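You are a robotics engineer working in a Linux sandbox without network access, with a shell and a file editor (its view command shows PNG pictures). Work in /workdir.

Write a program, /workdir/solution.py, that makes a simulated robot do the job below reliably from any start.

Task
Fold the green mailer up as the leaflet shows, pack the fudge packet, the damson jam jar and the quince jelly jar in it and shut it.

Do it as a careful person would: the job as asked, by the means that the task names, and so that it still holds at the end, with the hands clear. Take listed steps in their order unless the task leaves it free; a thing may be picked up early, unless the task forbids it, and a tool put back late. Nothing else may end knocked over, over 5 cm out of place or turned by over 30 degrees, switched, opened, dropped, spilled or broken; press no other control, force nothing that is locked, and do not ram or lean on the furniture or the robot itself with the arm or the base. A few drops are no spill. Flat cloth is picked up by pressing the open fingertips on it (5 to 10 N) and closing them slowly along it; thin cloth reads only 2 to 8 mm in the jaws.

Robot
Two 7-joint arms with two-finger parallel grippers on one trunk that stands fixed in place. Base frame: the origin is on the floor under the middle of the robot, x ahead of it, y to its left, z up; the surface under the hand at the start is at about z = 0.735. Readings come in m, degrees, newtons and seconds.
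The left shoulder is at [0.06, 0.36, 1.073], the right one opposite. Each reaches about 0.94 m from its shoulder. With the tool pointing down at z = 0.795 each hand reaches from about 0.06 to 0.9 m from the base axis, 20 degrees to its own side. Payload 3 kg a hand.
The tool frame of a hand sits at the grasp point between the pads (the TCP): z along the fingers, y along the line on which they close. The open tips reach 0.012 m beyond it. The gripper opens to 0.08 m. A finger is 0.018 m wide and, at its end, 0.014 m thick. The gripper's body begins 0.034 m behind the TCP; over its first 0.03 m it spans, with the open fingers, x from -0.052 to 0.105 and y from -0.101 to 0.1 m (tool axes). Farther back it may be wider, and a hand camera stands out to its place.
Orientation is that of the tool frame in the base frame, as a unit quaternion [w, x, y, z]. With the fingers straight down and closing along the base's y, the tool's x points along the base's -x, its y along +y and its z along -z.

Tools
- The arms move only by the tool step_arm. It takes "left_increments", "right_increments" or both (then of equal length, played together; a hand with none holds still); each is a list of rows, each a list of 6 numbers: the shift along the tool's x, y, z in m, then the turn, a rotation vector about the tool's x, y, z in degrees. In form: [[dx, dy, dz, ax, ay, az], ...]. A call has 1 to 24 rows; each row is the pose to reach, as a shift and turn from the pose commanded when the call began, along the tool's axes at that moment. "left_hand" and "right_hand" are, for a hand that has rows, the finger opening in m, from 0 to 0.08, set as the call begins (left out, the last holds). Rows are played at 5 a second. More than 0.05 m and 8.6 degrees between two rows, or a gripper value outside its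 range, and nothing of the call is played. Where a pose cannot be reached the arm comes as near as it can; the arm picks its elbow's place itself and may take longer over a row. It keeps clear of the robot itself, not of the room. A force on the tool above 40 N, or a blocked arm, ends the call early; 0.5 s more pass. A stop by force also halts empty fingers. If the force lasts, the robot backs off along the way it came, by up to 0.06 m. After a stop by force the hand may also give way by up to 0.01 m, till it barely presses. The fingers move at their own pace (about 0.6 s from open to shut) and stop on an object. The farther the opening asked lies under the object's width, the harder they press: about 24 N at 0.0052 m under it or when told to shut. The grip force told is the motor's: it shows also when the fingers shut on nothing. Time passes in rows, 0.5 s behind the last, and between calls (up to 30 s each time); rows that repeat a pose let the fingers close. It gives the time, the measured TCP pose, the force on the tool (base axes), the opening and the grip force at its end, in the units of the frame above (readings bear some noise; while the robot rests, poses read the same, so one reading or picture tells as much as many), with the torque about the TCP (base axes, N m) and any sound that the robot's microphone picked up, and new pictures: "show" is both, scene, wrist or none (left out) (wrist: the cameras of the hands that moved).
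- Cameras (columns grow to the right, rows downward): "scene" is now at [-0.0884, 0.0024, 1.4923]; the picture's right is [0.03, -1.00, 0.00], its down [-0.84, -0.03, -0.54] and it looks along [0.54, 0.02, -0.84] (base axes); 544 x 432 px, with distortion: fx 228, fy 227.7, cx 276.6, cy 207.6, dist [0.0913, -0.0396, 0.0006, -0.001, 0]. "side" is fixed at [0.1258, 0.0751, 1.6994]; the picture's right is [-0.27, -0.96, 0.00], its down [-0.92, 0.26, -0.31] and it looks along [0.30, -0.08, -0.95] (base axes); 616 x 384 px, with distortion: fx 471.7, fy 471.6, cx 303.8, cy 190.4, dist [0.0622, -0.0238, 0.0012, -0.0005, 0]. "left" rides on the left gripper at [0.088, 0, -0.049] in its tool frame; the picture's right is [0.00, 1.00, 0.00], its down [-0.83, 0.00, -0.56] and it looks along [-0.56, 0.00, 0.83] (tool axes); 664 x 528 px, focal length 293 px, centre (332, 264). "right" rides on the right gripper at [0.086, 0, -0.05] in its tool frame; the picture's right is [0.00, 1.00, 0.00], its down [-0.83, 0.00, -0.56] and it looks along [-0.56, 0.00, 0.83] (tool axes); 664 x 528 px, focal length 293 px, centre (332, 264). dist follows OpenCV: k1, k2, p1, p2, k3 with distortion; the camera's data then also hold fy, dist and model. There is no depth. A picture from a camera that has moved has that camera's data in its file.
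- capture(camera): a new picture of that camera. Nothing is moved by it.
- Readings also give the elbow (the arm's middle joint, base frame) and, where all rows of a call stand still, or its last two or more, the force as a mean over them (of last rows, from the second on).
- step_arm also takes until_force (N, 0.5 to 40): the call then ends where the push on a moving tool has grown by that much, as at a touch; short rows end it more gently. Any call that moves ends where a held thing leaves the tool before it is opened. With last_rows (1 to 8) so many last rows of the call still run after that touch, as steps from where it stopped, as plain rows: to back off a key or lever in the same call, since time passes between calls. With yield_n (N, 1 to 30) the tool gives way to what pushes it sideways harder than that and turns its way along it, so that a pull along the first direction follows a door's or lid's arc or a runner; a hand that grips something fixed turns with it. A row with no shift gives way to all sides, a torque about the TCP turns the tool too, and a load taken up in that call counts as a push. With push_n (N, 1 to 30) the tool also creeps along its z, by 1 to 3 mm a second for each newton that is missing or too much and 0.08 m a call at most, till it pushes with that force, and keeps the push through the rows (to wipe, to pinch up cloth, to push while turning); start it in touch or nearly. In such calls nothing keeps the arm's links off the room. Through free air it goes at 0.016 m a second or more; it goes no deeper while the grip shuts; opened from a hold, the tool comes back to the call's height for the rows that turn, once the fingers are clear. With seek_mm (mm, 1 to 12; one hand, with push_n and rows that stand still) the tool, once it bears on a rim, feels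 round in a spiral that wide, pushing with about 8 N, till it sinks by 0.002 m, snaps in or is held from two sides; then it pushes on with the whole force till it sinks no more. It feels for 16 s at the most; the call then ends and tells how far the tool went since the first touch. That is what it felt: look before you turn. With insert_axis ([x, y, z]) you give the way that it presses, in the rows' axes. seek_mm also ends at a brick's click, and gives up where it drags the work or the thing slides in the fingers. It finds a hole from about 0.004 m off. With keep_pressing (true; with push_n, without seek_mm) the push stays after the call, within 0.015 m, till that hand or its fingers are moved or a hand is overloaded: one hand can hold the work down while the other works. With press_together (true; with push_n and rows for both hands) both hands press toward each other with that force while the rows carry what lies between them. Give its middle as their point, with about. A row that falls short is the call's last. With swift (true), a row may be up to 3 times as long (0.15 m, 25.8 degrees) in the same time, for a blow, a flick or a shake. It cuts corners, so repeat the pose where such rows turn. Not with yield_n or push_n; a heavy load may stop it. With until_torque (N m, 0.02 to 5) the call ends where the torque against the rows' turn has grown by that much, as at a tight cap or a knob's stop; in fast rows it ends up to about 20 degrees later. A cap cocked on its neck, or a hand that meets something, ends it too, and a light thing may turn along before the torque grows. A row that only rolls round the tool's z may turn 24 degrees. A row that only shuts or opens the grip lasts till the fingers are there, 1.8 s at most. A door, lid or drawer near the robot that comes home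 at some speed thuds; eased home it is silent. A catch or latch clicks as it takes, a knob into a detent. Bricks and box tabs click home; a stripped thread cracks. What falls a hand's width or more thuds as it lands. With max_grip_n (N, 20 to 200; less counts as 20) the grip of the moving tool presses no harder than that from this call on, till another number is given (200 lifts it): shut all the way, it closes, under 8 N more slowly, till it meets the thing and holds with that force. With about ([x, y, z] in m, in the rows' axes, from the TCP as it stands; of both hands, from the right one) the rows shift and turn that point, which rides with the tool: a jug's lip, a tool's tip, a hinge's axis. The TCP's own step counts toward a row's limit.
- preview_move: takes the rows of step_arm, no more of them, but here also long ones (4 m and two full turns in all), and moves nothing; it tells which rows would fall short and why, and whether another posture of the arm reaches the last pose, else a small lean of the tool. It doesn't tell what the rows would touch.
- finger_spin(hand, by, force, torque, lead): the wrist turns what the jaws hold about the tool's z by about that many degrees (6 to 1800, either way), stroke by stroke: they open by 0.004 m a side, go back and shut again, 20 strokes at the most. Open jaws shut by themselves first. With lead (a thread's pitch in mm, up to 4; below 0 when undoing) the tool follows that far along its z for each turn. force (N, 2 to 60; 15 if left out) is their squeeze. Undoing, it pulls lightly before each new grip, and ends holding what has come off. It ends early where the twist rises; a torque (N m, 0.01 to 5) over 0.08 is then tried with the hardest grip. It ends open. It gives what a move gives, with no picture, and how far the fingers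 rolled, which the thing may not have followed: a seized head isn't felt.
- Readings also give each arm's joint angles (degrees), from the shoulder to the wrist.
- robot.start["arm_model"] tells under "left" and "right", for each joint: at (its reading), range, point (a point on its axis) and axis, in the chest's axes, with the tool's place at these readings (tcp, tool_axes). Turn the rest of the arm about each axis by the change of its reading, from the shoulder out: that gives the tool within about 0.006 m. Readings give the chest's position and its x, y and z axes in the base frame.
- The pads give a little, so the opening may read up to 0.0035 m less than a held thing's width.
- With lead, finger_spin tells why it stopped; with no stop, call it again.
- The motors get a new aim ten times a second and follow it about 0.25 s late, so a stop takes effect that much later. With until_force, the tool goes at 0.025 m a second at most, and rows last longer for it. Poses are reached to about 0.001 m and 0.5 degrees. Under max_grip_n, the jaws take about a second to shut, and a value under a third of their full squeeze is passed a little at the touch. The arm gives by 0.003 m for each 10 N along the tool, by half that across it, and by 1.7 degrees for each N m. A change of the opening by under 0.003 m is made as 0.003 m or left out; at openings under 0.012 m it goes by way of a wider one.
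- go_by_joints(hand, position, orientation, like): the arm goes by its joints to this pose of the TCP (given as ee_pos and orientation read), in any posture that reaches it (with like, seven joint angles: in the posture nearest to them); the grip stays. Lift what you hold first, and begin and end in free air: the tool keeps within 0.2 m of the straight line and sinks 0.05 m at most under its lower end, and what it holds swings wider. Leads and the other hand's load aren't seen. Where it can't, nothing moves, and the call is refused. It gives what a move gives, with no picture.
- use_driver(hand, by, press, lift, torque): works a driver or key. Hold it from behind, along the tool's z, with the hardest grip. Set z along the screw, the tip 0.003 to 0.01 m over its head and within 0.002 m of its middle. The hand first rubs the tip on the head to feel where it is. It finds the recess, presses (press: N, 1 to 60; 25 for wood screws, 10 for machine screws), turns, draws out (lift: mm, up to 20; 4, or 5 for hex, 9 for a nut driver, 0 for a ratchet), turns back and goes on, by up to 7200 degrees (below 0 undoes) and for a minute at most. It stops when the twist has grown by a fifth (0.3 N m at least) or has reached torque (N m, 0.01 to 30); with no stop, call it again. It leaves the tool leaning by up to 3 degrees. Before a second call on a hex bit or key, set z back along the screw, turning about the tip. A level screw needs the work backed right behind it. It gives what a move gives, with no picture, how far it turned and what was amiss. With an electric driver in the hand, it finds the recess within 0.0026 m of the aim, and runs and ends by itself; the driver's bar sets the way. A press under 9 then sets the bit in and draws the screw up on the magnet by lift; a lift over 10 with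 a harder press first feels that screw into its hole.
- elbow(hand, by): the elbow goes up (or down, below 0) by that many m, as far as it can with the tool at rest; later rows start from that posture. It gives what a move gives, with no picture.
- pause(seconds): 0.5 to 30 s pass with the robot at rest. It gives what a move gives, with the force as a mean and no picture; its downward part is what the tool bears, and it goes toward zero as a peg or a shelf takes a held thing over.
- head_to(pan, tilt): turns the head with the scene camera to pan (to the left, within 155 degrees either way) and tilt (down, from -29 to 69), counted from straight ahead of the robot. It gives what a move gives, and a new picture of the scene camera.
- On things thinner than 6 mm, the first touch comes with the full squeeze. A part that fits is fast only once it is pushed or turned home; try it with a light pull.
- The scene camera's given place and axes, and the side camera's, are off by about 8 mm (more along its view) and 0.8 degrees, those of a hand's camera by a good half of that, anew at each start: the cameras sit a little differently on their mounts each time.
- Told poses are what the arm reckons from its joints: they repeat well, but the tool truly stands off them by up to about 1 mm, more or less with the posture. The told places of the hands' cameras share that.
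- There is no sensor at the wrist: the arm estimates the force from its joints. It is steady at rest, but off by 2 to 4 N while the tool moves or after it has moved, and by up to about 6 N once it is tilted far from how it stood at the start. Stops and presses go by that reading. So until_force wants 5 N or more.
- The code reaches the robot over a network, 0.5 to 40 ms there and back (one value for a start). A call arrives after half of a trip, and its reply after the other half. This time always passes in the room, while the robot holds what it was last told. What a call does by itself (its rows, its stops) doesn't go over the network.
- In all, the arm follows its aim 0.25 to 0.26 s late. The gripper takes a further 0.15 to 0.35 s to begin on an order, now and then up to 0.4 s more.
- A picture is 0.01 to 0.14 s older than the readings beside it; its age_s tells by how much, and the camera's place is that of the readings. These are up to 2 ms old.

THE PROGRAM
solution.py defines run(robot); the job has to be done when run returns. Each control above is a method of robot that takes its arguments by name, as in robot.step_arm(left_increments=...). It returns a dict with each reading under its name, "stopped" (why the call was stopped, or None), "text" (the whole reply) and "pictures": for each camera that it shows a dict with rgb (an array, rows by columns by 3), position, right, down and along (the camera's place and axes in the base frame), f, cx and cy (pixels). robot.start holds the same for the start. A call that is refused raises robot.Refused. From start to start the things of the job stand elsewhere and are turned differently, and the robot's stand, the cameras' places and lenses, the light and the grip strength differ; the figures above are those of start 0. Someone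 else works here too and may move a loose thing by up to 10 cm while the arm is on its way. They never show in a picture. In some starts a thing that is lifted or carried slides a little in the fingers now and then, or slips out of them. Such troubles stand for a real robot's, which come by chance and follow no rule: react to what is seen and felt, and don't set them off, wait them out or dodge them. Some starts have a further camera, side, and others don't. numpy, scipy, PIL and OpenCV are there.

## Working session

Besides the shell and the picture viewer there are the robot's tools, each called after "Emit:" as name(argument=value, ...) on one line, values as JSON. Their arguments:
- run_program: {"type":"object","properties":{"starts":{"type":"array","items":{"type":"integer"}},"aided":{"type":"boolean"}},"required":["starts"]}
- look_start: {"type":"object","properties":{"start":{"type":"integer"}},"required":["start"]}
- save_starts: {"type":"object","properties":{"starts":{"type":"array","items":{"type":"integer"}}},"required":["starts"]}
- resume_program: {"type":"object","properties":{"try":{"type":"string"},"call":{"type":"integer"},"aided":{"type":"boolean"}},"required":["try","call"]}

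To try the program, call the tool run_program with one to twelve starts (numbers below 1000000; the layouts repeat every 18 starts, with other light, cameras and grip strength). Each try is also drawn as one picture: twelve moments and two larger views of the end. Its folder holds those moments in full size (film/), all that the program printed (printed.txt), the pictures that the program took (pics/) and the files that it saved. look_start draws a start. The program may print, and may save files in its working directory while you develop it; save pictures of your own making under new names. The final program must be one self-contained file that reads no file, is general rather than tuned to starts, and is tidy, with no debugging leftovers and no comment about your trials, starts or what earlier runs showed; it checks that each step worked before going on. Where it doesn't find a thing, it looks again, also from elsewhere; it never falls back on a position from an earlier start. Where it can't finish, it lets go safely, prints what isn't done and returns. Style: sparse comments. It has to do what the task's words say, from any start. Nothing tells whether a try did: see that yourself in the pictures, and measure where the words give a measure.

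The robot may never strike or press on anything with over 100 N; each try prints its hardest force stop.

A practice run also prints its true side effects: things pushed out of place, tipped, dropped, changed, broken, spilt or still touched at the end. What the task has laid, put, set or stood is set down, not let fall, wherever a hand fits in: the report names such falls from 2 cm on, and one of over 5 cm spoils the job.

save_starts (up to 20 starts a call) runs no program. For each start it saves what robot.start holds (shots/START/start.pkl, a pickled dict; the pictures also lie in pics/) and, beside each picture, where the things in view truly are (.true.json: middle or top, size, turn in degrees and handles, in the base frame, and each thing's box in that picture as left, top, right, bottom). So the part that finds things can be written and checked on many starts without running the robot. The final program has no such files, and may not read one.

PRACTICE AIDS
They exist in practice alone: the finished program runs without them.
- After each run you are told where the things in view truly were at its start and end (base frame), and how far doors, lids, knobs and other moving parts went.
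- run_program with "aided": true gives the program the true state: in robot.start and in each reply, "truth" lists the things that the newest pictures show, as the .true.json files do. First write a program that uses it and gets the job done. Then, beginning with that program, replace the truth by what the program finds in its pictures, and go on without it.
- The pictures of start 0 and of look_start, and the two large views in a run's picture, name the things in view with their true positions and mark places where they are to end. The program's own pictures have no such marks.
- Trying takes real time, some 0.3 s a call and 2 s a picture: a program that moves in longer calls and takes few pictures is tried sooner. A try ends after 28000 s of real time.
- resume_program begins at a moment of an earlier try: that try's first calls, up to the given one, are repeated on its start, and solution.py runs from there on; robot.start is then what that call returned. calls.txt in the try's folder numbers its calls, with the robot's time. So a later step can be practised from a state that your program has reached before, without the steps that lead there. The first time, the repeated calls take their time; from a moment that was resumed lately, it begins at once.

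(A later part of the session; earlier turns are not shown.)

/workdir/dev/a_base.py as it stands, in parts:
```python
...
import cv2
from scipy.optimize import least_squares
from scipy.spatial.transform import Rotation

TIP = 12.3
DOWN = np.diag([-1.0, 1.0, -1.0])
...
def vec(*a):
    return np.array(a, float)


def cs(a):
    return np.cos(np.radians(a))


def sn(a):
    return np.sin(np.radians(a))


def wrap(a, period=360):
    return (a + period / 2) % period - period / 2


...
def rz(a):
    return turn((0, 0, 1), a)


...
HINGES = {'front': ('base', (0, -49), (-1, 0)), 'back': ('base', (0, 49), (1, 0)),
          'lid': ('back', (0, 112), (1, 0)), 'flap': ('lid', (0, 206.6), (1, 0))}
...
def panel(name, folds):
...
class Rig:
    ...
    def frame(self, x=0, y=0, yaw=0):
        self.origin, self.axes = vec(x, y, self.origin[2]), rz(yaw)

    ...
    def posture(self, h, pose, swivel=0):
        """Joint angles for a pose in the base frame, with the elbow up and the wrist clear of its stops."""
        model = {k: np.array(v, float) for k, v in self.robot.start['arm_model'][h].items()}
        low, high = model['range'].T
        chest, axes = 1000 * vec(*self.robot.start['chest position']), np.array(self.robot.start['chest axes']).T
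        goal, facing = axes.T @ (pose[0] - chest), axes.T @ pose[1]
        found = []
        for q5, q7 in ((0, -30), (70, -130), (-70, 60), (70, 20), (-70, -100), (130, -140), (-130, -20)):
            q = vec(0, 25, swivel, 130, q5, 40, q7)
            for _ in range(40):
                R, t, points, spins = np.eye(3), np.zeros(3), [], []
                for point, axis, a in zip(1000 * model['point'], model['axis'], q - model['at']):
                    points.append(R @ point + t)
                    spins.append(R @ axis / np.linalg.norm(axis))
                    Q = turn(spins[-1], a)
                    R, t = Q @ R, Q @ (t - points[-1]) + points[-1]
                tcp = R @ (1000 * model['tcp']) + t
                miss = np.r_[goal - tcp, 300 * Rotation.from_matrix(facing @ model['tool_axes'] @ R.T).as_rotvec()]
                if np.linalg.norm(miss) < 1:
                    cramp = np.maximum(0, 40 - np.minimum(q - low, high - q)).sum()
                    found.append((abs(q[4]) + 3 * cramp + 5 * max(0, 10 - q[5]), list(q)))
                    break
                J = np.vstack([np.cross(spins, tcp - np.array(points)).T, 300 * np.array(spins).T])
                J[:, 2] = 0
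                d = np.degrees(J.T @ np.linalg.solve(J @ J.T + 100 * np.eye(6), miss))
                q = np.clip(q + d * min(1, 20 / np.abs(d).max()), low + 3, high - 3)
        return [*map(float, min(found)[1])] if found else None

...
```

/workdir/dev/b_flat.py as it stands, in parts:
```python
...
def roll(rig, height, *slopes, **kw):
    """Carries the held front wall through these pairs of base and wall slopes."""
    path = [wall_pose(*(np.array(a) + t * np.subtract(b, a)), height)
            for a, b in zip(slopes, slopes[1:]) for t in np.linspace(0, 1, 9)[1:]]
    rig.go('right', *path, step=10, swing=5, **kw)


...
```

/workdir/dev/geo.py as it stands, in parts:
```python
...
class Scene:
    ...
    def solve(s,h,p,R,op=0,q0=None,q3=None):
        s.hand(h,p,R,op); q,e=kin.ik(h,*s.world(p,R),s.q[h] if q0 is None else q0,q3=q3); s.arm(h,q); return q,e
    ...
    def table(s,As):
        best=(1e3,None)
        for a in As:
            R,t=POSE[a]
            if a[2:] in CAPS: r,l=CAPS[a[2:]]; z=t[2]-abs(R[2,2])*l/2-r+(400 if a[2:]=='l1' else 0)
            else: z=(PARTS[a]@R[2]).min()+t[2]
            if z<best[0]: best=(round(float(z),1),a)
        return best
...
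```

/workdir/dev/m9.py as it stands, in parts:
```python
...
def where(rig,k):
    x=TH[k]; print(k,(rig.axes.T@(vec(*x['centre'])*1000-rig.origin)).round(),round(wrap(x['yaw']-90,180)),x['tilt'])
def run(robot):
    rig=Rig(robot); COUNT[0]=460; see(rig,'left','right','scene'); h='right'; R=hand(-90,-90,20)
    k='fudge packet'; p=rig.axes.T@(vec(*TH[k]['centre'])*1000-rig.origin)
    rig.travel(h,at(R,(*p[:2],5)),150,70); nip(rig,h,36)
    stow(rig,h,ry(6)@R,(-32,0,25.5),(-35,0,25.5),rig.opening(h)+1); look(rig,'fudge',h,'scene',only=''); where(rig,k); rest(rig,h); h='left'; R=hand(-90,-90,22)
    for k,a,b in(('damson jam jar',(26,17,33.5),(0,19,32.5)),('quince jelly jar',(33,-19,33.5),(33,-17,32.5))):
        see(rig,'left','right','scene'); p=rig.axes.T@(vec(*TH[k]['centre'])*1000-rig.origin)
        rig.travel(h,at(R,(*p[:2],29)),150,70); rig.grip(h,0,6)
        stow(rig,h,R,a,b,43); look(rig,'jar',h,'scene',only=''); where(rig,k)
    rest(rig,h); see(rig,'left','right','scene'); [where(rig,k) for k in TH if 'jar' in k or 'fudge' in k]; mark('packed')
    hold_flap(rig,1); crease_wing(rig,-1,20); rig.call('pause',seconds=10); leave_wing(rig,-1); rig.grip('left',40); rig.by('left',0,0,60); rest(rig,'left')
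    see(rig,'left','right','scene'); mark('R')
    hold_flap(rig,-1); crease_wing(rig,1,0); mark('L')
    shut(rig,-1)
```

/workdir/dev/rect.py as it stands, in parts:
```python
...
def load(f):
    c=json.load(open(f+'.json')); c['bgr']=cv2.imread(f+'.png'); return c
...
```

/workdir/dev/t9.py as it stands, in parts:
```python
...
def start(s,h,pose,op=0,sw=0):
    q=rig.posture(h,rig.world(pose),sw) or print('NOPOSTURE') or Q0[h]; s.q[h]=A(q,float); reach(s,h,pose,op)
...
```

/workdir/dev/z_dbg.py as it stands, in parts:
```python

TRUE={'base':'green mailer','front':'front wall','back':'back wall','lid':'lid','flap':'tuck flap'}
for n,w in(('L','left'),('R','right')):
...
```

View /tmp/a.png

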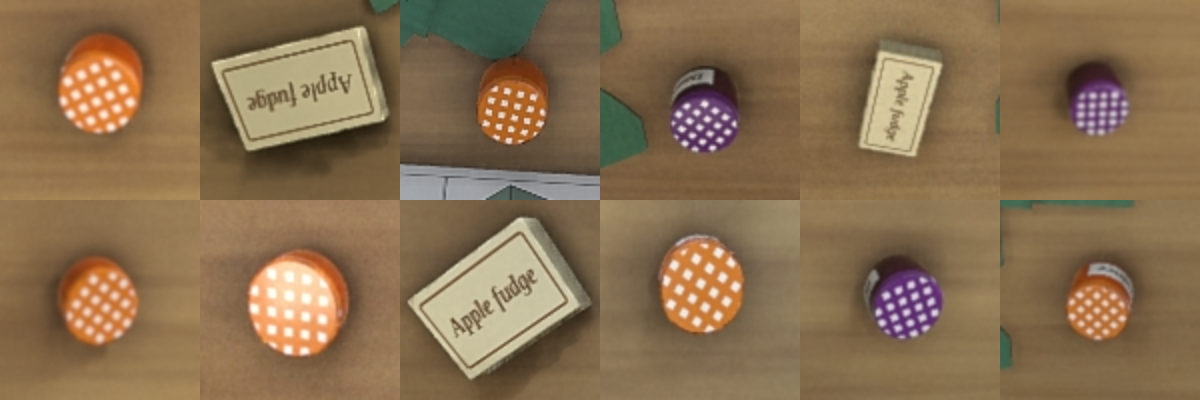

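```bash
cd /workdir/dev; cat > v_eye.py <<'E'


def ramp(a, low, high):
    return np.clip((a - low) / (high - low), 0, 1)


class Picture:
    """A camera's picture, with its colours taken relative to the wooden table."""

    def __init__(self, data, mount):
        self.eye, self.mount = 1000 * vec(*data['position']), mount
        self.axes = np.array([data['right'], data['down'], data['along']], float)
        self.focal, self.centre = vec(data['f'], data.get('fy', data['f'])), vec(data['cx'], data['cy'])
        self.barrel = data.get('dist', (0, 0))[:2]
        r, g, b = cv2.split(np.log(cv2.GaussianBlur(np.float32(data['rgb']), (0, 0), .8) + 4))
        wood = (r - g > .03) & (r - g < .36) & (g - b > .15)
        green, blue, light = (c - (np.median(c[wood]) if wood.any() else 0) for c in (g - r, b - g, g))
        card = ramp(green, .05, .55)
        other = 1 - ramp(green, .3, .42)
        self.maps = {'card': card * ramp(blue, .6, .4),
                     'wood': ramp(abs(green), .16, .08) * ramp(blue, .22, .12),
                     'damson': ramp(blue, .3, .6) * ramp(green, .2, .1),
                     'quince': ramp(green, -.1, -.24) * ramp(blue, .3, .15),
                     'fudge': ramp(green + blue, .03, .23) * ramp(blue, .34, .24) * ramp(light, .05, .25) * other,
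                     'jar': ramp(np.hypot(green / .32, blue / .4), .15, .9) * other,
                     'packet': ramp(green + blue, .02, .24) * other}
        for name in 'damson', 'quince', 'fudge', 'jar', 'packet':
            self.maps[name] = cv2.morphologyEx(self.maps[name], cv2.MORPH_CLOSE, np.ones((4 if self.barrel[0] == 0 else 2,) * 2), anchor=(-1, -1))

    def project(self, points):
        """Pixels and depths of points in the base frame."""
        tilt = Rotation.from_rotvec(self.mount[3:], degrees=True).as_matrix()
        p = ((points - self.eye) @ self.axes.T - self.mount[:3]) @ tilt
        xy = p[..., :2] / np.maximum(p[..., 2:], 1)
        r = np.minimum((xy ** 2).sum(-1, keepdims=True), 2.5)
        return self.centre + self.focal * xy * (1 + r * (self.barrel[0] + r * self.barrel[1])), p[..., 2]

    def read(self, name, pixels):
        return sample(self.maps[name], pixels)


def sample(image, pixels):
    return map_coordinates(image, np.moveaxis(pixels[..., ::-1], -1, 0), order=1)


def oblong(x0, x1, y0, y1):
    return (x0, y0), (x1, y0), (x1, y1), (x0, y1)


def prism(outline, low, high):
    return np.array([(x, y, z) for z in (low, high) for x, y in outline], float)


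EAR = (87.4, 51), (132.5, 51), (132.5, 94), (105, 110), (87.4, 110)
OUTLINES = {'base': oblong(-90.8, 90.8, -49, 49), 'front': oblong(-87.4, 87.4, -112, -49),
            'back': oblong(-87.4, 87.4, 49, 112), 'lid': oblong(-79.6, 79.6, 112, 206.6),
            'flap': [(s * x, y) for s in (-1, 1) for x, y in ((74.5, 206.6), (74.5, 245), (69, 258), (56, 263))]}
for _end, _s in (('L', -1), ('R', 1)):
    for _name, _outline in (
            ('fear', [(x, -y) for x, y in EAR]), ('bear', EAR), ('out', oblong(90.8, 153.8, -50, 50)),
            ('top', oblong(153.8, 160.6, -49, 49)), ('in', ((160.6, -45), (221.9, -42.5), (221.9, 42.5), (160.6, 45))),
            ('wing', ((79.6, 115), (96, 117), (112, 126), (126, 141), (133, 157), (133, 181), (79.6, 199)))):
        OUTLINES[_name + _end] = [(_s * x, y) for x, y in _outline]


class Thing(dict):
    """A place, a heading and fold angles, with the convex solids that they arrange."""

    def __init__(self, name, colour, edge, solid=None):
        super().__init__(dict.fromkeys(('x', 'y', 'z', 'yaw', *HINGES), 0.0), z=TABLE)
        self.name, self.colour, self.edge, self.solid = name, colour, edge, solid

    def place(self):
        return vec(self['x'], self['y'], self['z'])

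    def parts(self):
        if self.solid is not None:
            return [self.solid]
        return [prism(OUTLINES[k], -1.5, 1.5) @ R.T + t for k in OUTLINES for R, t in [panel(k, self)]]

    def solids(self):
        return [p @ rz(self['yaw']).T + self.place() for p in self.parts()]

    def spots(self):
        """Points that should show the thing's colour and, round an item, points that should not."""
        inside = np.vstack([(p[len(p) // 2:] - p[len(p) // 2:].mean(0)) * k + p[len(p) // 2:].mean(0)
                            for p in self.parts() for k in ((.7,) if self.solid is None else (.2, .5, .8))])
        if self.solid is None:
            return inside, np.full(len(inside), 1 / len(inside))
        around = prism(circle(62, 12), 0, 0)[:12]
        return np.vstack([inside, around]), np.r_[np.full(len(inside), 1 / len(inside)), np.full(12, -1 / 12)]


def circle(radius, n):
    return [(radius * cs(a), radius * sn(a)) for a in np.arange(n) * 360 / n]


def search(pictures, thing, xs, ys, yaws):
    """Puts the thing where its colour is on a grid of places, and tells how well that agrees (1 at best)."""
    spots, weights = thing.spots()
    grid = np.stack(np.meshgrid(xs, ys, thing['z']), -1).reshape(-1, 1, 3)
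    best = -1
    for yaw in yaws:
        points = grid + spots @ rz(yaw).T
        seen, known = 0, .3
        for picture in pictures:
            pixels = picture.project(points)[0]
            own = picture.read(thing.colour, pixels)
            seen, known = seen + own, known + np.maximum(own, picture.read('wood', pixels))
        score = seen / np.maximum(known, 1) @ weights
        if score.max() > best:
            best = score.max()
            thing['x'], thing['y'], _ = grid[score.argmax(), 0]
            thing['yaw'] = yaw
    return best


def outline(picture, solids):
    """Points on the expected silhouette, as blends of the solids' corners, and their outward normals."""
    pixels, depth = picture.project(np.vstack(solids))
    mask, blends, normals, first = np.zeros(picture.maps['wood'].shape, np.uint8), [], [], 0
    for solid in solids:
        own, first = np.arange(first, first + len(solid)), first + len(solid)
        if depth[own].min() < 25:
            continue
        hull = own[cv2.convexHull(np.float32(pixels[own]), returnPoints=False)[:, 0]]
        cv2.fillConvexPoly(mask, np.int32(pixels[hull] * 8), 1, shift=3)
        for i, j in zip(hull, np.roll(hull, -1)):
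            along = pixels[j] - pixels[i]
            n = min(int(np.hypot(*along) / 5 + .6), 60)
            blends += [(i, j, (k + .5) / n) for k in range(n)]
            normals += [vec(along[1], -along[0]) / (np.hypot(*along) + 1e-9)] * n
    blends, normals = np.reshape(blends, (-1, 3)), np.reshape(normals, (-1, 2))
    mix = np.zeros((len(blends), first))
    for ends, share in (blends[:, 0], 1 - blends[:, 2]), (blends[:, 1], blends[:, 2]):
        mix[np.arange(len(mix)), ends.astype(int)] = share
    free = sample(np.float32(1 - mask), picture.project(mix @ np.vstack(solids))[0] + 2.5 * normals) > .9
    return mix[free], normals[free]


def edges(picture, thing, reach):
    """Where the thing really ends against the table, within that many mm of each point of its outline."""
    solids = thing.solids()
    mix, normals = outline(picture, solids)
    pixels, depth = picture.project(mix @ np.vstack(solids))
    scale = picture.focal[0] / np.maximum(depth, 25)
    limit = np.clip(reach * scale, 2.5, 60)
    steps = np.arange(-int(limit.max(initial=3)) - 3, limit.max(initial=3) + 6)
    rays = pixels[:, None] + steps[:, None] * normals[:, None]
    own, wood = picture.read(thing.edge, rays), picture.read('wood', rays)
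    a, b = own[:, 2:-4], own[:, 3:-3]
    offset = steps[2:-4] + (a - .5) / np.maximum(a - b, 1e-3)
    clean = (own[:, :-6] + own[:, 1:-5] > 1.2) & (wood[:, 5:-1] + wood[:, 6:] > 1.2)
    far = np.where((a >= .5) & (b < .5) & clean, abs(offset), np.inf)
    offset, found = offset[np.arange(len(far)), far.argmin(1)], far.min(1) < limit
    margin = np.maximum(3, 4 * scale)[:, None] * normals
    wrong = ~found & (np.maximum(picture.read('wood', pixels - margin), picture.read(thing.colour, pixels + margin)) > .7)
    return (picture, mix[found], normals[found], (pixels * normals).sum(1)[found] + offset[found],
            np.maximum(.7, .6 * scale[found]), wrong.sum())


def fit(pictures, thing, loose, mounts=(), reaches=(24, 18, 12, 8, 5, 3, 3)):
    """Fits the loose numbers, given with their spreads, to the silhouettes; tells what share of these agrees."""
    free = [(thing, k, thing[k], spread) for k, spread in loose.items()]
    free += [(m, k, 0, spread) for m in mounts for k, spread in enumerate((6, 6, 6, .6, .6, .6))]
    spreads = vec(*[f[3] for f in free])
    for reach in reaches:
        found = [edges(p, thing, reach) for p in pictures]

        def misses():
            corners = np.vstack(thing.solids())
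            return np.concatenate([((p.project(mix @ corners)[0] * normals).sum(1) - goal) / noise
                                   for p, mix, normals, goal, noise, _ in found])

        miss, slopes = misses(), []
        for owner, k, _, _ in free:
            owner[k] += .01
            slopes.append((misses() - miss) / .01)
            owner[k] -= .01
        J, step = np.array(slopes).T, np.zeros(len(free))
        drift = vec(*[owner[k] - prior for owner, k, prior, _ in free])
        for _ in range(5):
            weight = .2 / (1 + ((miss + J @ step) / (reach / 3)) ** 2)
            step = -np.linalg.solve(J.T * weight @ J + np.diag(spreads ** -2), J.T * weight @ miss + drift / spreads ** 2)
        for (owner, k, _, _), d in zip(free, step):
            owner[k] += d
    good = (abs(miss + J @ step) < 2.5).sum()
    return good / (len(miss) + sum(f[5] for f in found) + 8)


def things():
    jar = prism(circle(21.6, 16), 0, 40)
    return (Thing('green mailer', 'card', 'card'), Thing('fudge packet', 'fudge', 'packet', prism(oblong(-39, 39, -21, 21), 0, 19)),
            Thing('damson jam jar', 'damson', 'jar', jar), Thing('quince jelly jar', 'quince', 'jar', jar))
E
sed -i 's/^from scipy.optimize import least_squares/from scipy.ndimage import map_coordinates/; s/^TIP = 12.3/TABLE, TIP = 735.0, 12.3/' a_base.py
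sed -i 's/np.ones((4 if self.barrel\[0\] == 0 else 2,) \* 2), anchor=(-1, -1))/np.ones((3, 3)))/' v_eye.py
cat > vis.py <<'E'
exec(open('/workdir/dev/a_base.py').read()); exec(open('/workdir/dev/v_eye.py').read())
import pickle,json,glob,time
def draw(p,rgb,*ts,up=1):
    im=cv2.resize(np.ascontiguousarray(rgb[...,::-1]),None,fx=up,fy=up,interpolation=cv2.INTER_CUBIC)
    for t in ts:
        S=t.solids(); mix,n=outline(p,S)
        for u in p.project(mix@np.vstack(S))[0]: cv2.circle(im,tuple(np.int32((u+.5)*up)),1,(0,0,255),-1)
        _,mix,n,g,_,_=edges(p,t,3); u=p.project(mix@np.vstack(S))[0]
        for u in u+n*(g-(u*n).sum(1))[:,None]: cv2.circle(im,tuple(np.int32((u+.5)*up)),1,(0,255,255),-1)
    return im
E
cat > tv1.py <<'E'
from vis import *
for i in range(18):
    T={}
    for f in glob.glob(f'/workdir/shots/{i}/pics/*.true.json'):
        for x in json.load(open(f))['things']: T[x['name']]=x
    st=pickle.load(open(f'/workdir/shots/{i}/start.pkl','rb')); t0=time.time()
    P=[Picture(st['pictures'][c],np.zeros(6)) for c in('scene',)]; o=''
    for t in things():
        if t.solid is None: s=search(P,t,np.arange(280,700,15),np.arange(-200,330,15),np.arange(0,360,10))
        else: s=search(P,t,np.arange(220,800,7),np.arange(-560,600,7),np.arange(0,180,20) if 'fudge' in t.name else [0])
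        q=fit(P,t,dict(x=30,y=30,yaw=20) if 'jar' not in t.name else dict(x=20,y=20)); x=T[t.name]
        o+=f"| {s:.2f} {q:.2f} {t['x']-1000*x['centre'][0]:4.0f}{t['y']-1000*x['centre'][1]:4.0f}"+(f"{wrap(t['yaw']-x['yaw'],360 if t.solid is None else 180):4.0f}" if 'jar' not in t.name else '')
    print(i,o,f'{time.time()-t0:.1f}')
E
python3 tv1.py
```

```text
0 | 0.68 0.90   -9  -1   0| 0.71 0.64  -10   0  -0| 0.77 0.68   -7   1| 0.72 0.43  -20  -2 1.0
1 | 0.66 0.90   -2  -8   0| 0.72 0.67   -3  -4   2| 0.77 0.65   -2 -10| 0.68 0.33  -29 -18 0.9
2 | 0.67 0.90    2  10   1| 0.68 0.60    7  11  -1| 0.73 0.64    7  16| 0.69 0.55   -5  12 0.9
3 | 0.75 0.88    5   1   0| 0.73 0.64    7  -8  -1| 0.70 0.20    3   7| 0.71 0.50   -2   3 0.9
4 | 0.70 0.90   -5 -11  -0| 0.76 0.67   -4 -11  -0| 0.77 0.64   -5 -10| 0.68 0.50  -12 -13 0.9
5 | 0.68 0.90   -3 -19  -1| 0.75 0.68   -7 -21  -1| 0.75 0.58    1 -13| 0.69 0.40   -3 -21 0.9
6 | 0.70 0.82   22  10   1| 0.74 0.67   30   1  -0| 0.72 0.64   26  26| 0.66 0.60   26  16 0.9
7 | 0.65 0.90  -13   7  -0| 0.74 0.50  -13   6  -1| 0.77 0.47  -14  12| 0.57 0.00  -34   1 0.8
8 | 0.76 0.87   23 -13  -1| 0.70 0.60   23 -15   0| 0.76 0.64   27 -10| 0.70 0.43   19 -18 0.9
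9 | 0.69 0.89   22   6  -0| 0.73 0.64   13  -3  -0| 0.72 0.33   31  14| 0.59 0.47   21  10 0.9
10 | 0.71 0.90   -1  11   1| 0.77 0.62    0   8   0| 0.77 0.62    0  16| 0.59 0.47  -12   6 0.8
11 | 0.75 0.90    2   2  -0| 0.69 0.64   -1  -1   0| 0.76 0.70    5   9| 0.70 0.58    3   0 0.9
12 | 0.67 0.88   -1  -1   0| 0.75 0.67   -3   3   2| 0.72 0.43    2  -5| 0.67 0.11  -22 -13 0.9
13 | 0.72 0.91   -4  -9  -0| 0.76 0.69   -4  -9   1| 0.76 0.71   -2  -4| 0.65 0.60   -5  -6 0.9
14 | 0.71 0.89    6  -1  -0| 0.77 0.62    4   1   1| 0.76 0.62   12   4| 0.71 0.71    4  -3 0.9
15 | 0.74 0.90   -8  10  -0| 0.75 0.67   -5   9   1| 0.08 0.31  -17  11| 0.70 0.40  -13  10 0.9
16 | 0.75 0.90    1   8   1| 0.74 0.64    6   9   1| 0.75 0.69   -0  10| 0.71 0.60   -5   6 0.9
17 | 0.70 0.83   26  -7   1| 0.74 0.64   35 -11   1| 0.77 0.64   23   4| 0.63 0.37   11  -4 0.9
```

```bash
cd /workdir/runs; for r in 055 056 057 058; do echo "== $r"; sed -n '/^def run/,$p' ${r}_start4/solution.py | cut -c1-220; cut -c1-130 ${r}_start4/printed.txt | grep -v probe | tail -7; done; grep -n pause 058_start4/calls.txt; cut -c1-140 066_start4/printed.txt | head -12
```

```text
== 055
def run(robot):
    rig=Rig(robot); COUNT[0]=34
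    see(rig)
    hold_down(rig,'left',(20,80),90,17,60); mark('held')
    print(lift_edge(rig)); assert look(rig,'set','right','scene')[1]['back']>5; mark('lifted')
    scoop_wall(rig); print(rig.opening('right')); say(rig,'grip','right'); look(rig,'grip','right'); mark('grasped')
    rig.by('left',0,0,20,step=10); hold_down(rig,'left',(5,195),90,15,70); mark('hold2')
    for b,w in((60,58),(90,85)):
        rig.go('right',wall_pose(b,w,50),step=10,swing=4); say(rig,f'b{b}','right'); look(rig,'   ','right','scene')
    mark('up')
    print(rig.probe('right',(0,0,-2.5),6,7)); say(rig,'felt',*HANDS); look(rig,'   ','right','scene'); mark('felt')
  File "<frozen runpy>", line 88, in _run_code
  File "solution.py", line 389, in run
          ~~~~~~~~~^^^^^^^^^^^^^^^^^^^^^^^^
    raise Trouble('nothing was felt where it should be')
<run_path>.Trouble: nothing was felt where it should be
== 056
def run(robot):
    rig=Rig(robot); COUNT[0]=61
    rig.frame(483,-57,2.3); rig.goal['left']=rig.world(at(hand(270,90,45),(20,80,3-17/2.4),-9))
    h=crease_back(rig); mark('creased')
    rig.grip('right',60); look(rig,'set','right','scene'); rig.grip('right',0)
    roll(rig,h,(70,70),(122,104)); rig.call('pause',seconds=30); say(rig,'30s','right'); roll(rig,h,(122,104),(70,70))
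    rig.grip('right',60); look(rig,'set2','right','scene'); rig.call('pause',seconds=30); look(rig,'set3','right','scene'); rig.grip('right',0); mark('again')
    rig.by('left',0,0,20,step=10); rig.by('left',0,100,100); rest(rig,'left')
    roll(rig,h+4,(70,70),(30,85),(0,92)); look(rig,'down','right','scene')
    h=rig.probe('right',(0,0,-2.5),9,8)[2]-1.5; print(h); look(rig,'down','right','scene')
    roll(rig,h,(0,92),(0,106)); say(rig,'106','right'); look(rig,'106','right','scene'); roll(rig,h,(0,106),(0,75)); rig.grip('right',40); look(rig,'rel','right','scene'); mark('end')
    ~~~~~~^^^^^^^^^^^^^^^^^^^^^^^^^^^^^^^^^^
  File "solution.py", line 184, in go
    return self.move({h: poses}, step, swing, {h: jaws}, **kw)
           ~~~~~~~~~^^^^^^^^^^^^^^^^^^^^^^^^^^^^^^^^^^^^^^^^^^
  File "solution.py", line 173, in move
    raise Trouble('a pose is out of reach')
<run_path>.Trouble: a pose is out of reach
== 057
def run(robot):
    rig=Rig(robot); COUNT[0]=61
    rig.frame(483,-57,2.3); rig.goal['left']=rig.world(at(hand(270,90,45),(20,80,3-17/2.4),-9))
    h=crease_back(rig); mark('creased')
    rig.grip('right',60); look(rig,'set','right','scene'); rig.grip('right',0)
    roll(rig,h,(70,70),(122,104)); rig.call('pause',seconds=30); say(rig,'30s','right'); roll(rig,h,(122,104),(70,70))
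    rig.grip('right',60); look(rig,'set2','right','scene'); rig.call('pause',seconds=30); look(rig,'set3','right','scene'); rig.grip('right',0); mark('again')
    rig.by('left',0,0,20,step=10); rig.by('left',0,100,100); rest(rig,'left')
    roll(rig,h+4,(70,70),(30,85),(0,92)); look(rig,'down','right','scene')
    h=rig.probe('right',(0,0,-2.5),9,8)[2]-1.5; print(h); look(rig,'down','right','scene')
    roll(rig,h,(0,92),(0,106)); say(rig,'106','right'); look(rig,'106','right','scene'); roll(rig,h,(0,106),(0,75)); rig.grip('right',40); look(rig,'rel','right','scene'); mark('end')
    ~~~~~~^^^^^^^^^^^^^^^^^^^^^^^^^^^^^^^^^^
  File "solution.py", line 184, in go
    return self.move({h: poses}, step, swing, {h: jaws}, **kw)
           ~~~~~~~~~^^^^^^^^^^^^^^^^^^^^^^^^^^^^^^^^^^^^^^^^^^
  File "solution.py", line 173, in move
    raise Trouble('a pose is out of reach')
<run_path>.Trouble: a pose is out of reach
== 058
def run(robot):
    rig=Rig(robot); COUNT[0]=61
    rig.frame(483,-57,2.3); rig.goal['left']=rig.world(at(hand(270,90,45),(20,80,3-17/2.4),-9))
    h=crease_back(rig); mark('creased')
    rig.grip('right',60); look(rig,'set','right','scene'); rig.grip('right',0)
    roll(rig,h,(70,70),(118,100),strict=False); rig.call('pause',seconds=30); say(rig,'30s','right'); roll(rig,h,(108,95),(70,70))
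    rig.grip('right',60); look(rig,'set2','right','scene'); rig.call('pause',seconds=30); look(rig,'set3','right','scene'); rig.grip('right',0); mark('again')
    rig.by('left',0,0,20,step=10); rig.by('left',0,100,100); rest(rig,'left')
    roll(rig,h+4,(70,70),(30,85),(0,92)); look(rig,'down','right','scene')
    h=rig.probe('right',(0,0,-2.5),9,8)[2]-1.5; print(h); look(rig,'down','right','scene')
    roll(rig,h,(0,92),(0,106)); say(rig,'106','right'); look(rig,'106','right','scene'); roll(rig,h,(0,106),(0,75)); rig.grip('right',40); look(rig,'rel','right','scene'); mark('end')
@ 91 again
down front=88 back=58 |-0,3,-0.2 t3
down front=91 back=58 |1,2,-0.1 
106 r p=[ 40 -37 42] F=[ 1 -1 2] o=3 q=[ 57 34 -23 123 -1 34 35]
106 front=105 back=59 |0,2,-0.2 
rel front=55 back=59 |-0,2,-0.2 
@ 111 end
83:83 150.7 s pause
88:88 187.4 s pause
@ 176 held
up front=60 back=46 fearL=156 bearL=131 outL=112 fearR=87 bearR=76? outR=59 |6,4,-2.4 
side front=61 back=49 fearL=94 bearL=131? outL=64 fearR=87 bearR=76 outR=59 |2,2,-1.1 
@ 198 side
B front=86 back=50 fearL=94 bearL=131? outL=64? fearR=87 bearR=76 outR=59 |0,0,0.0 
@ 203 front
over front=86 back=50? fearL=94 bearL=85 outL=84 topL=70 inL=52 |-1,-0,0.0 
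 r p=[-98 -23 70] F=[3 0 5] o=64 q=[ 4 40 24 106  2 73 25]
42 front=86 back=50? fearL=89 bearL=85 outL=84 topL=66 inL=60 |-1,-0,0.2 
 r p=[-82 -22 65] F=[0 0 4] o=42 q=[ 5 42 24 104  2 73 27]
38 front=86 back=50 fearL=89? bearL=87 outL=86 topL=66 inL=75 |-1,-0,0.0 
 r p=[-79 -18 53] F=[ 2 -1 6] o=38 q=[ 6 43 24 104  2 72 27]
```

```bash
cd /workdir/dev; ls -la; cat mk.sh; cat a_base.py
```

```text
total 252
drwxr-xr-x 2 agent agent  4096 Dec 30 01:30 .
drwxr-xr-x 7 agent agent  4096 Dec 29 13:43 ..
-rw-r--r-- 1 agent agent 11076 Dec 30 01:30 a_base.py
-rw-r--r-- 1 agent agent  4236 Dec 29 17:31 b_flat.py
-rw-r--r-- 1 agent agent  6798 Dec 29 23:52 c_side.py
-rw-r--r-- 1 agent agent   816 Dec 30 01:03 d_pack.py
-rw-r--r-- 1 agent agent  1180 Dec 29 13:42 e1.py
-rw-r--r-- 1 agent agent   888 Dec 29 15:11 e10.py
-rw-r--r-- 1 agent agent  1288 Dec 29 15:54 e11.py
-rw-r--r-- 1 agent agent   833 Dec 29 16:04 e12.py
-rw-r--r-- 1 agent agent  1432 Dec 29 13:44 e2.py
-rw-r--r-- 1 agent agent  1005 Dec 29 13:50 e3.py
-rw-r--r-- 1 agent agent   892 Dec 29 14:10 e4.py
-rw-r--r-- 1 agent agent  1309 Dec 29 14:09 e5.py
-rw-r--r-- 1 agent agent   635 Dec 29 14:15 e6.py
-rw-r--r-- 1 agent agent  1475 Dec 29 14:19 e7.py
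-rw-r--r-- 1 agent agent  1721 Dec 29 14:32 e8.py
-rw-r--r-- 1 agent agent   978 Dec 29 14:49 e9.py
-rw-r--r-- 1 agent agent  3700 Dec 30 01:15 e_shut.py
-rw-r--r-- 1 agent agent  9180 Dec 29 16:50 geo.py
-rw-r--r-- 1 agent agent  1463 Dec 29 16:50 kin.py
-rwxr-xr-x 1 agent agent    78 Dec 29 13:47 last.sh
-rw-r--r-- 1 agent agent   737 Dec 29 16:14 lay.py
-rw-r--r-- 1 agent agent  4782 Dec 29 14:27 lib0.py
-rw-r--r-- 1 agent agent  5577 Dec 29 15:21 lib1.py
-rw-r--r-- 1 agent agent   691 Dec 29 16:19 m1.py
-rw-r--r-- 1 agent agent   192 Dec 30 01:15 m10.py
-rw-r--r-- 1 agent agent  1385 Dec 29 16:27 m2.py
-rw-r--r-- 1 agent agent  1848 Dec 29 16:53 m3.py
-rw-r--r-- 1 agent agent   420 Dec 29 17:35 m4.py
-rw-r--r-- 1 agent agent   686 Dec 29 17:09 m5.py
-rw-r--r-- 1 agent agent   759 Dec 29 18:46 m6.py
-rw-r--r-- 1 agent agent   718 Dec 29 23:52 m7.py
-rw-r--r-- 1 agent agent   859 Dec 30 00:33 m8.py
-rw-r--r-- 1 agent agent  1322 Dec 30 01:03 m9.py
-rwxr-xr-x 1 agent agent    55 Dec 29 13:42 mk.sh
-rw-r--r-- 1 agent agent  1166 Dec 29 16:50 rect.py
-rw-r--r-- 1 agent agent  1005 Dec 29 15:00 t1.py
-rw-r--r-- 1 agent agent   604 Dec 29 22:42 t10.py
-rw-r--r-- 1 agent agent   619 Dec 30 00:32 t11.py
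-rw-r--r-- 1 agent agent   626 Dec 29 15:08 t2.py
-rw-r--r-- 1 agent agent   725 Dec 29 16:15 t3.py
-rw-r--r-- 1 agent agent  1439 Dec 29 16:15 t4.py
-rw-r--r-- 1 agent agent  1170 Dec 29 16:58 t5.py
-rw-r--r-- 1 agent agent   425 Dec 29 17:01 t6.py
-rw-r--r-- 1 agent agent   936 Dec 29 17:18 t7.py
-rw-r--r-- 1 agent agent   433 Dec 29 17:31 t8.py
-rw-r--r-- 1 agent agent   713 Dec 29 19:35 t9.py
-rw-r--r-- 1 agent agent   710 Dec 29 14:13 top.py
-rw-r--r-- 1 agent agent   911 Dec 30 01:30 tv1.py
-rw-r--r-- 1 agent agent  9810 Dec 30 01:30 v_eye.py
-rw-r--r-- 1 agent agent   598 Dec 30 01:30 vis.py
-rw-r--r-- 1 agent agent  4093 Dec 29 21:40 z_dbg.py
#!/bin/bash
cd /workdir/dev; cat "$@" > ../solution.py
import re

import numpy as np
import cv2
from scipy.ndimage import map_coordinates
from scipy.spatial.transform import Rotation

TABLE, TIP = 735.0, 12.3
DOWN = np.diag([-1.0, 1.0, -1.0])
HANDS = ('left', 'right')
SIGN = {'left': 1, 'right': -1}
# Corners of the gripper's body, plug and camera in the tool frame.
BULK = np.array([(x, s * y, z) for s in (-1, 1) for x, y, z in (
    (-20, 100, -34), (20, 100, -34), (-32, 100, -92), (32, 100, -92), (-52, 17, -40), (72, 16, -36), (108, 16, -36))])


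class Trouble(Exception):
    """A step did not come out as planned."""


def vec(*a):
    return np.array(a, float)


def cs(a):
    return np.cos(np.radians(a))


def sn(a):
    return np.sin(np.radians(a))


def wrap(a, period=360):
    return (a + period / 2) % period - period / 2


def turn(axis, a):
    x, y, z = axis
    k = np.array([[0, -z, y], [z, 0, -x], [-y, x, 0.0]])
    return np.eye(3) + sn(a) * k + (1 - cs(a)) * k @ k


def rx(a):
    return turn((1, 0, 0), a)


def ry(a):
    return turn((0, 1, 0), a)


def rz(a):
    return turn((0, 0, 1), a)


def hand(camera, toward=0, lean=0):
    """Fingers down, camera at one azimuth, the wrist leaning toward another."""
    return turn((-sn(toward), cs(toward), 0), lean) @ rz(camera - 180) @ DOWN


def at(R, point, x=0, y=0):
    """The pose that puts the point x, y of the fingertips' end face there."""
    return np.asarray(point, float) - R @ vec(x, y, TIP), R


def shifted(pose, *d):
    return pose[0] + vec(*d), pose[1]


# The mailer's own frame, in mm: x along the base, y toward the lid.
HINGES = {'front': ('base', (0, -49), (-1, 0)), 'back': ('base', (0, 49), (1, 0)),
          'lid': ('back', (0, 112), (1, 0)), 'flap': ('lid', (0, 206.6), (1, 0))}
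for _end, _s in (('L', -1), ('R', 1)):
    for _name, _parent, _x in (('fear', 'front', 87.4), ('bear', 'back', 87.4), ('out', 'base', 90.8),
                               ('top', 'out' + _end, 153.8), ('in', 'top' + _end, 160.6), ('wing', 'lid', 79.6)):
        HINGES[_name + _end] = (_parent, (_s * _x, 0), (0, -_s))


def panel(name, folds):
    if name == 'base':
        return np.eye(3), vec(0, 0, 1.5)
    parent, point, axis = HINGES[name]
    R, t = panel(parent, folds)
    Q, point = turn((*axis, 0), folds.get(name, 0)), vec(*point, 0)
    return R @ Q, t + R @ (point - Q @ point)


def on(name, folds, x, y, z=0):
    """Where a point of the flat blank is once the card is folded."""
    R, t = panel(name, folds)
    return R @ vec(x, y, z) + t


def against(R, name, folds, x, y, face=-1, gap=0):
    """The pose in which the shut fingertips touch a panel's outer (-1) or inner face."""
    normal = panel(name, folds)[0][:, 2] * face
    off = 1.5 + gap + 9 * abs(normal @ R[:, 0]) + 14 * abs(normal @ R[:, 1])
    return at(R, on(name, folds, x, y) + normal * off)


class Rig:
    """The two arms, moved in mm in a frame that lies on the table."""

    def __init__(self, robot):
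        self.robot, self.now = robot, robot.start
        self.origin, self.axes = vec(0, 0, 735), np.eye(3)
        self.goal = {h: self.measured(h) for h in HANDS}
        self.heard = ''

    def call(self, name, **kw):
        reply = getattr(self.robot, name)(**kw)
        if 'left_ee_pos' in reply:
            self.now = reply
        return reply

    def frame(self, x=0, y=0, yaw=0):
        self.origin, self.axes = vec(x, y, self.origin[2]), rz(yaw)

    def measured(self, h):
        w, x, y, z = self.now[h + '_orientation']
        return 1000 * vec(*self.now[h + '_ee_pos']), Rotation.from_quat([x, y, z, w]).as_matrix()

    def local(self, pose):
        return self.axes.T @ (pose[0] - self.origin), self.axes.T @ pose[1]

    def world(self, pose):
        return self.origin + self.axes @ pose[0], self.axes @ pose[1]

    def pose(self, h):
        return self.local(self.measured(h))

    def aim(self, h):
        return self.local(self.goal[h])

    def force(self, h):
        return self.axes.T @ vec(*self.now[h + '_wrist_force'])

    def opening(self, h):
        return 1000 * self.now[h + '_opening']

    def rows(self, paths, step, swing):
        """Cuts paths with equally many poses into rows that are played together."""
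        rows, last = {h: [] for h in paths}, dict(self.goal)
        for poses in zip(*paths.values()):
            ends = {h: self.world(p) for h, p in zip(paths, poses)}
            spin = {h: Rotation.from_matrix(last[h][1].T @ R).as_rotvec() for h, (_, R) in ends.items()}
            n = max(max(np.linalg.norm(ends[h][0] - last[h][0]) / step, np.degrees(np.linalg.norm(spin[h])) / swing)
                    for h in ends)
            n = max(1, int(np.ceil(n - 1e-6)))
            for h, (p, _) in ends.items():
                p0, R0 = last[h]
                rows[h] += [(p0 + (p - p0) * i / n, R0 @ Rotation.from_rotvec(spin[h] * i / n).as_matrix())
                            for i in range(1, n + 1)]
            last.update(ends)
        return rows

    def move(self, paths, step=40, swing=8, jaws=None, strict=True, **kw):
        """Follows the paths. Unless strict, a stop or a pose out of reach only ends the move."""
        rows, jaws = self.rows(paths, step, swing), jaws or {}
        self.heard = ''
        if min((BULK @ R[2]).min() + p[2] for h in rows for p, R in rows[h]) < self.origin[2] - 1:
            raise Trouble('the hand would meet the table')
        args = {h + '_hand': jaws[h] / 1000 for h in jaws if jaws[h] is not None}
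        for _ in range(40):
            for h in paths:
                p0, R0 = self.goal[h]
                args[h + '_increments'] = [
                    [*map(float, R0.T @ (p - p0) / 1000), *map(float, Rotation.from_matrix(R0.T @ R).as_rotvec(degrees=True))]
                    for p, R in rows[h][:24]]
            reply = self.call('step_arm', **args, **kw)
            self.heard += reply['text']
            stop, short = reply['stopped'], 'as far as the arm can' in reply['text']
            if not stop and not short:
                self.goal.update({h: rows[h][:24][-1] for h in paths})
                rows, args = {h: rows[h][24:] for h in paths}, {}
                if not any(rows.values()):
                    return True
                continue
            trace(self, reply)
            wanted, self.goal = self.goal, {h: self.measured(h) for h in HANDS}
            # A stop also relaxes the idle hand, which has to bear down again.
            for h in set(HANDS) - set(paths):
                if np.linalg.norm(wanted[h][0] - self.goal[h][0]) > 1.5:
                    self.go(h, self.local(wanted[h]), step=3)
            if not strict:
                return False
            if short or 'left the tool' not in stop:
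                raise Trouble('a pose is out of reach' if short else 'the arm met something')
            # Card that gives way between the jaws is taken for a lost load, so the move goes on.
            done = int(re.search(r'row (\d+)', stop + reply['text']).group(1)) - 1
            rows = self.rows({h: [*map(self.local, rows[h][done:])] for h in paths}, step, swing)
        raise Trouble('the arm keeps being stopped')

    def go(self, h, *poses, step=40, swing=8, jaws=None, **kw):
        return self.move({h: poses}, step, swing, {h: jaws}, **kw)

    def by(self, h, *d, **kw):
        return self.go(h, shifted(self.aim(h), *d), **kw)

    def grip(self, h, jaws, rows=4, **kw):
        return self.go(h, *[self.aim(h)] * rows, jaws=jaws, **kw)

    def probe(self, h, step, most, force=4):
        """Goes on in steps until the hand bears on something; the first step has to be free."""
        way = vec(*step) / np.linalg.norm(step)
        self.by(h, *step)
        free = self.force(h)
        for _ in range(most):
            self.by(h, *step)
            print('   probe',round((free - self.force(h)) @ way,1),end='')
            if (free - self.force(h)) @ way > force:
                return self.pose(h)[0]
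        raise Trouble('nothing was felt where it should be')

    def posture(self, h, pose, swivel=0):
        """Joint angles for a pose in the base frame, with the elbow up and the wrist clear of its stops."""
        model = {k: np.array(v, float) for k, v in self.robot.start['arm_model'][h].items()}
        low, high = model['range'].T
        chest, axes = 1000 * vec(*self.robot.start['chest position']), np.array(self.robot.start['chest axes']).T
        goal, facing = axes.T @ (pose[0] - chest), axes.T @ pose[1]
        found = []
        for q5, q7 in ((0, -30), (70, -130), (-70, 60), (70, 20), (-70, -100), (130, -140), (-130, -20)):
            q = vec(0, 25, swivel, 130, q5, 40, q7)
            for _ in range(40):
                R, t, points, spins = np.eye(3), np.zeros(3), [], []
                for point, axis, a in zip(1000 * model['point'], model['axis'], q - model['at']):
                    points.append(R @ point + t)
                    spins.append(R @ axis / np.linalg.norm(axis))
                    Q = turn(spins[-1], a)
                    R, t = Q @ R, Q @ (t - points[-1]) + points[-1]
                tcp = R @ (1000 * model['tcp']) + t
                miss = np.r_[goal - tcp, 300 * Rotation.from_matrix(facing @ model['tool_axes'] @ R.T).as_rotvec()]
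                if np.linalg.norm(miss) < 1:
                    cramp = np.maximum(0, 40 - np.minimum(q - low, high - q)).sum()
                    found.append((abs(q[4]) + 3 * cramp + 5 * max(0, 10 - q[5]), list(q)))
                    break
                J = np.vstack([np.cross(spins, tcp - np.array(points)).T, 300 * np.array(spins).T])
                J[:, 2] = 0
                d = np.degrees(J.T @ np.linalg.solve(J @ J.T + 100 * np.eye(6), miss))
                q = np.clip(q + d * min(1, 20 / np.abs(d).max()), low + 3, high - 3)
        return [*map(float, min(found)[1])] if found else None

    def jump(self, h, pose, swivel=0):
        """A long way through free air, gone by the joints so that the elbow does not wander."""
        p, R = self.world(pose)
        x, y, z, w = map(float, Rotation.from_matrix(R).as_quat())
        like = self.posture(h, (p, R), swivel) or self.now[h + '_joint angles']
        try:
            reply = self.call('go_by_joints', hand=h, position=[*map(float, p / 1000)], orientation=[w, x, y, z], like=like)
        except self.robot.Refused as why:
            print('  REFUSED',why)
            return self.go(h, pose)
        self.goal[h] = self.measured(h)
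        if reply['stopped']:
            trace(self, reply)
            raise Trouble('the arm met something')

    def rise(self, h, height):
        p, R = self.aim(h)
        if p[2] < height - 1:
            self.go(h, (vec(*p[:2], height), R))

    def travel(self, h, pose, height, jaws=None, swivel=0):
        """Up to that height, across, and down to the pose."""
        self.rise(h, height)
        self.jump(h, (vec(*pose[0][:2], max(height, pose[0][2])), pose[1]), swivel)
        self.go(h, (vec(*pose[0][:2], min(max(height, pose[0][2]), pose[0][2] + 35)), pose[1]), jaws=jaws)
        self.go(h, pose, step=12)
```

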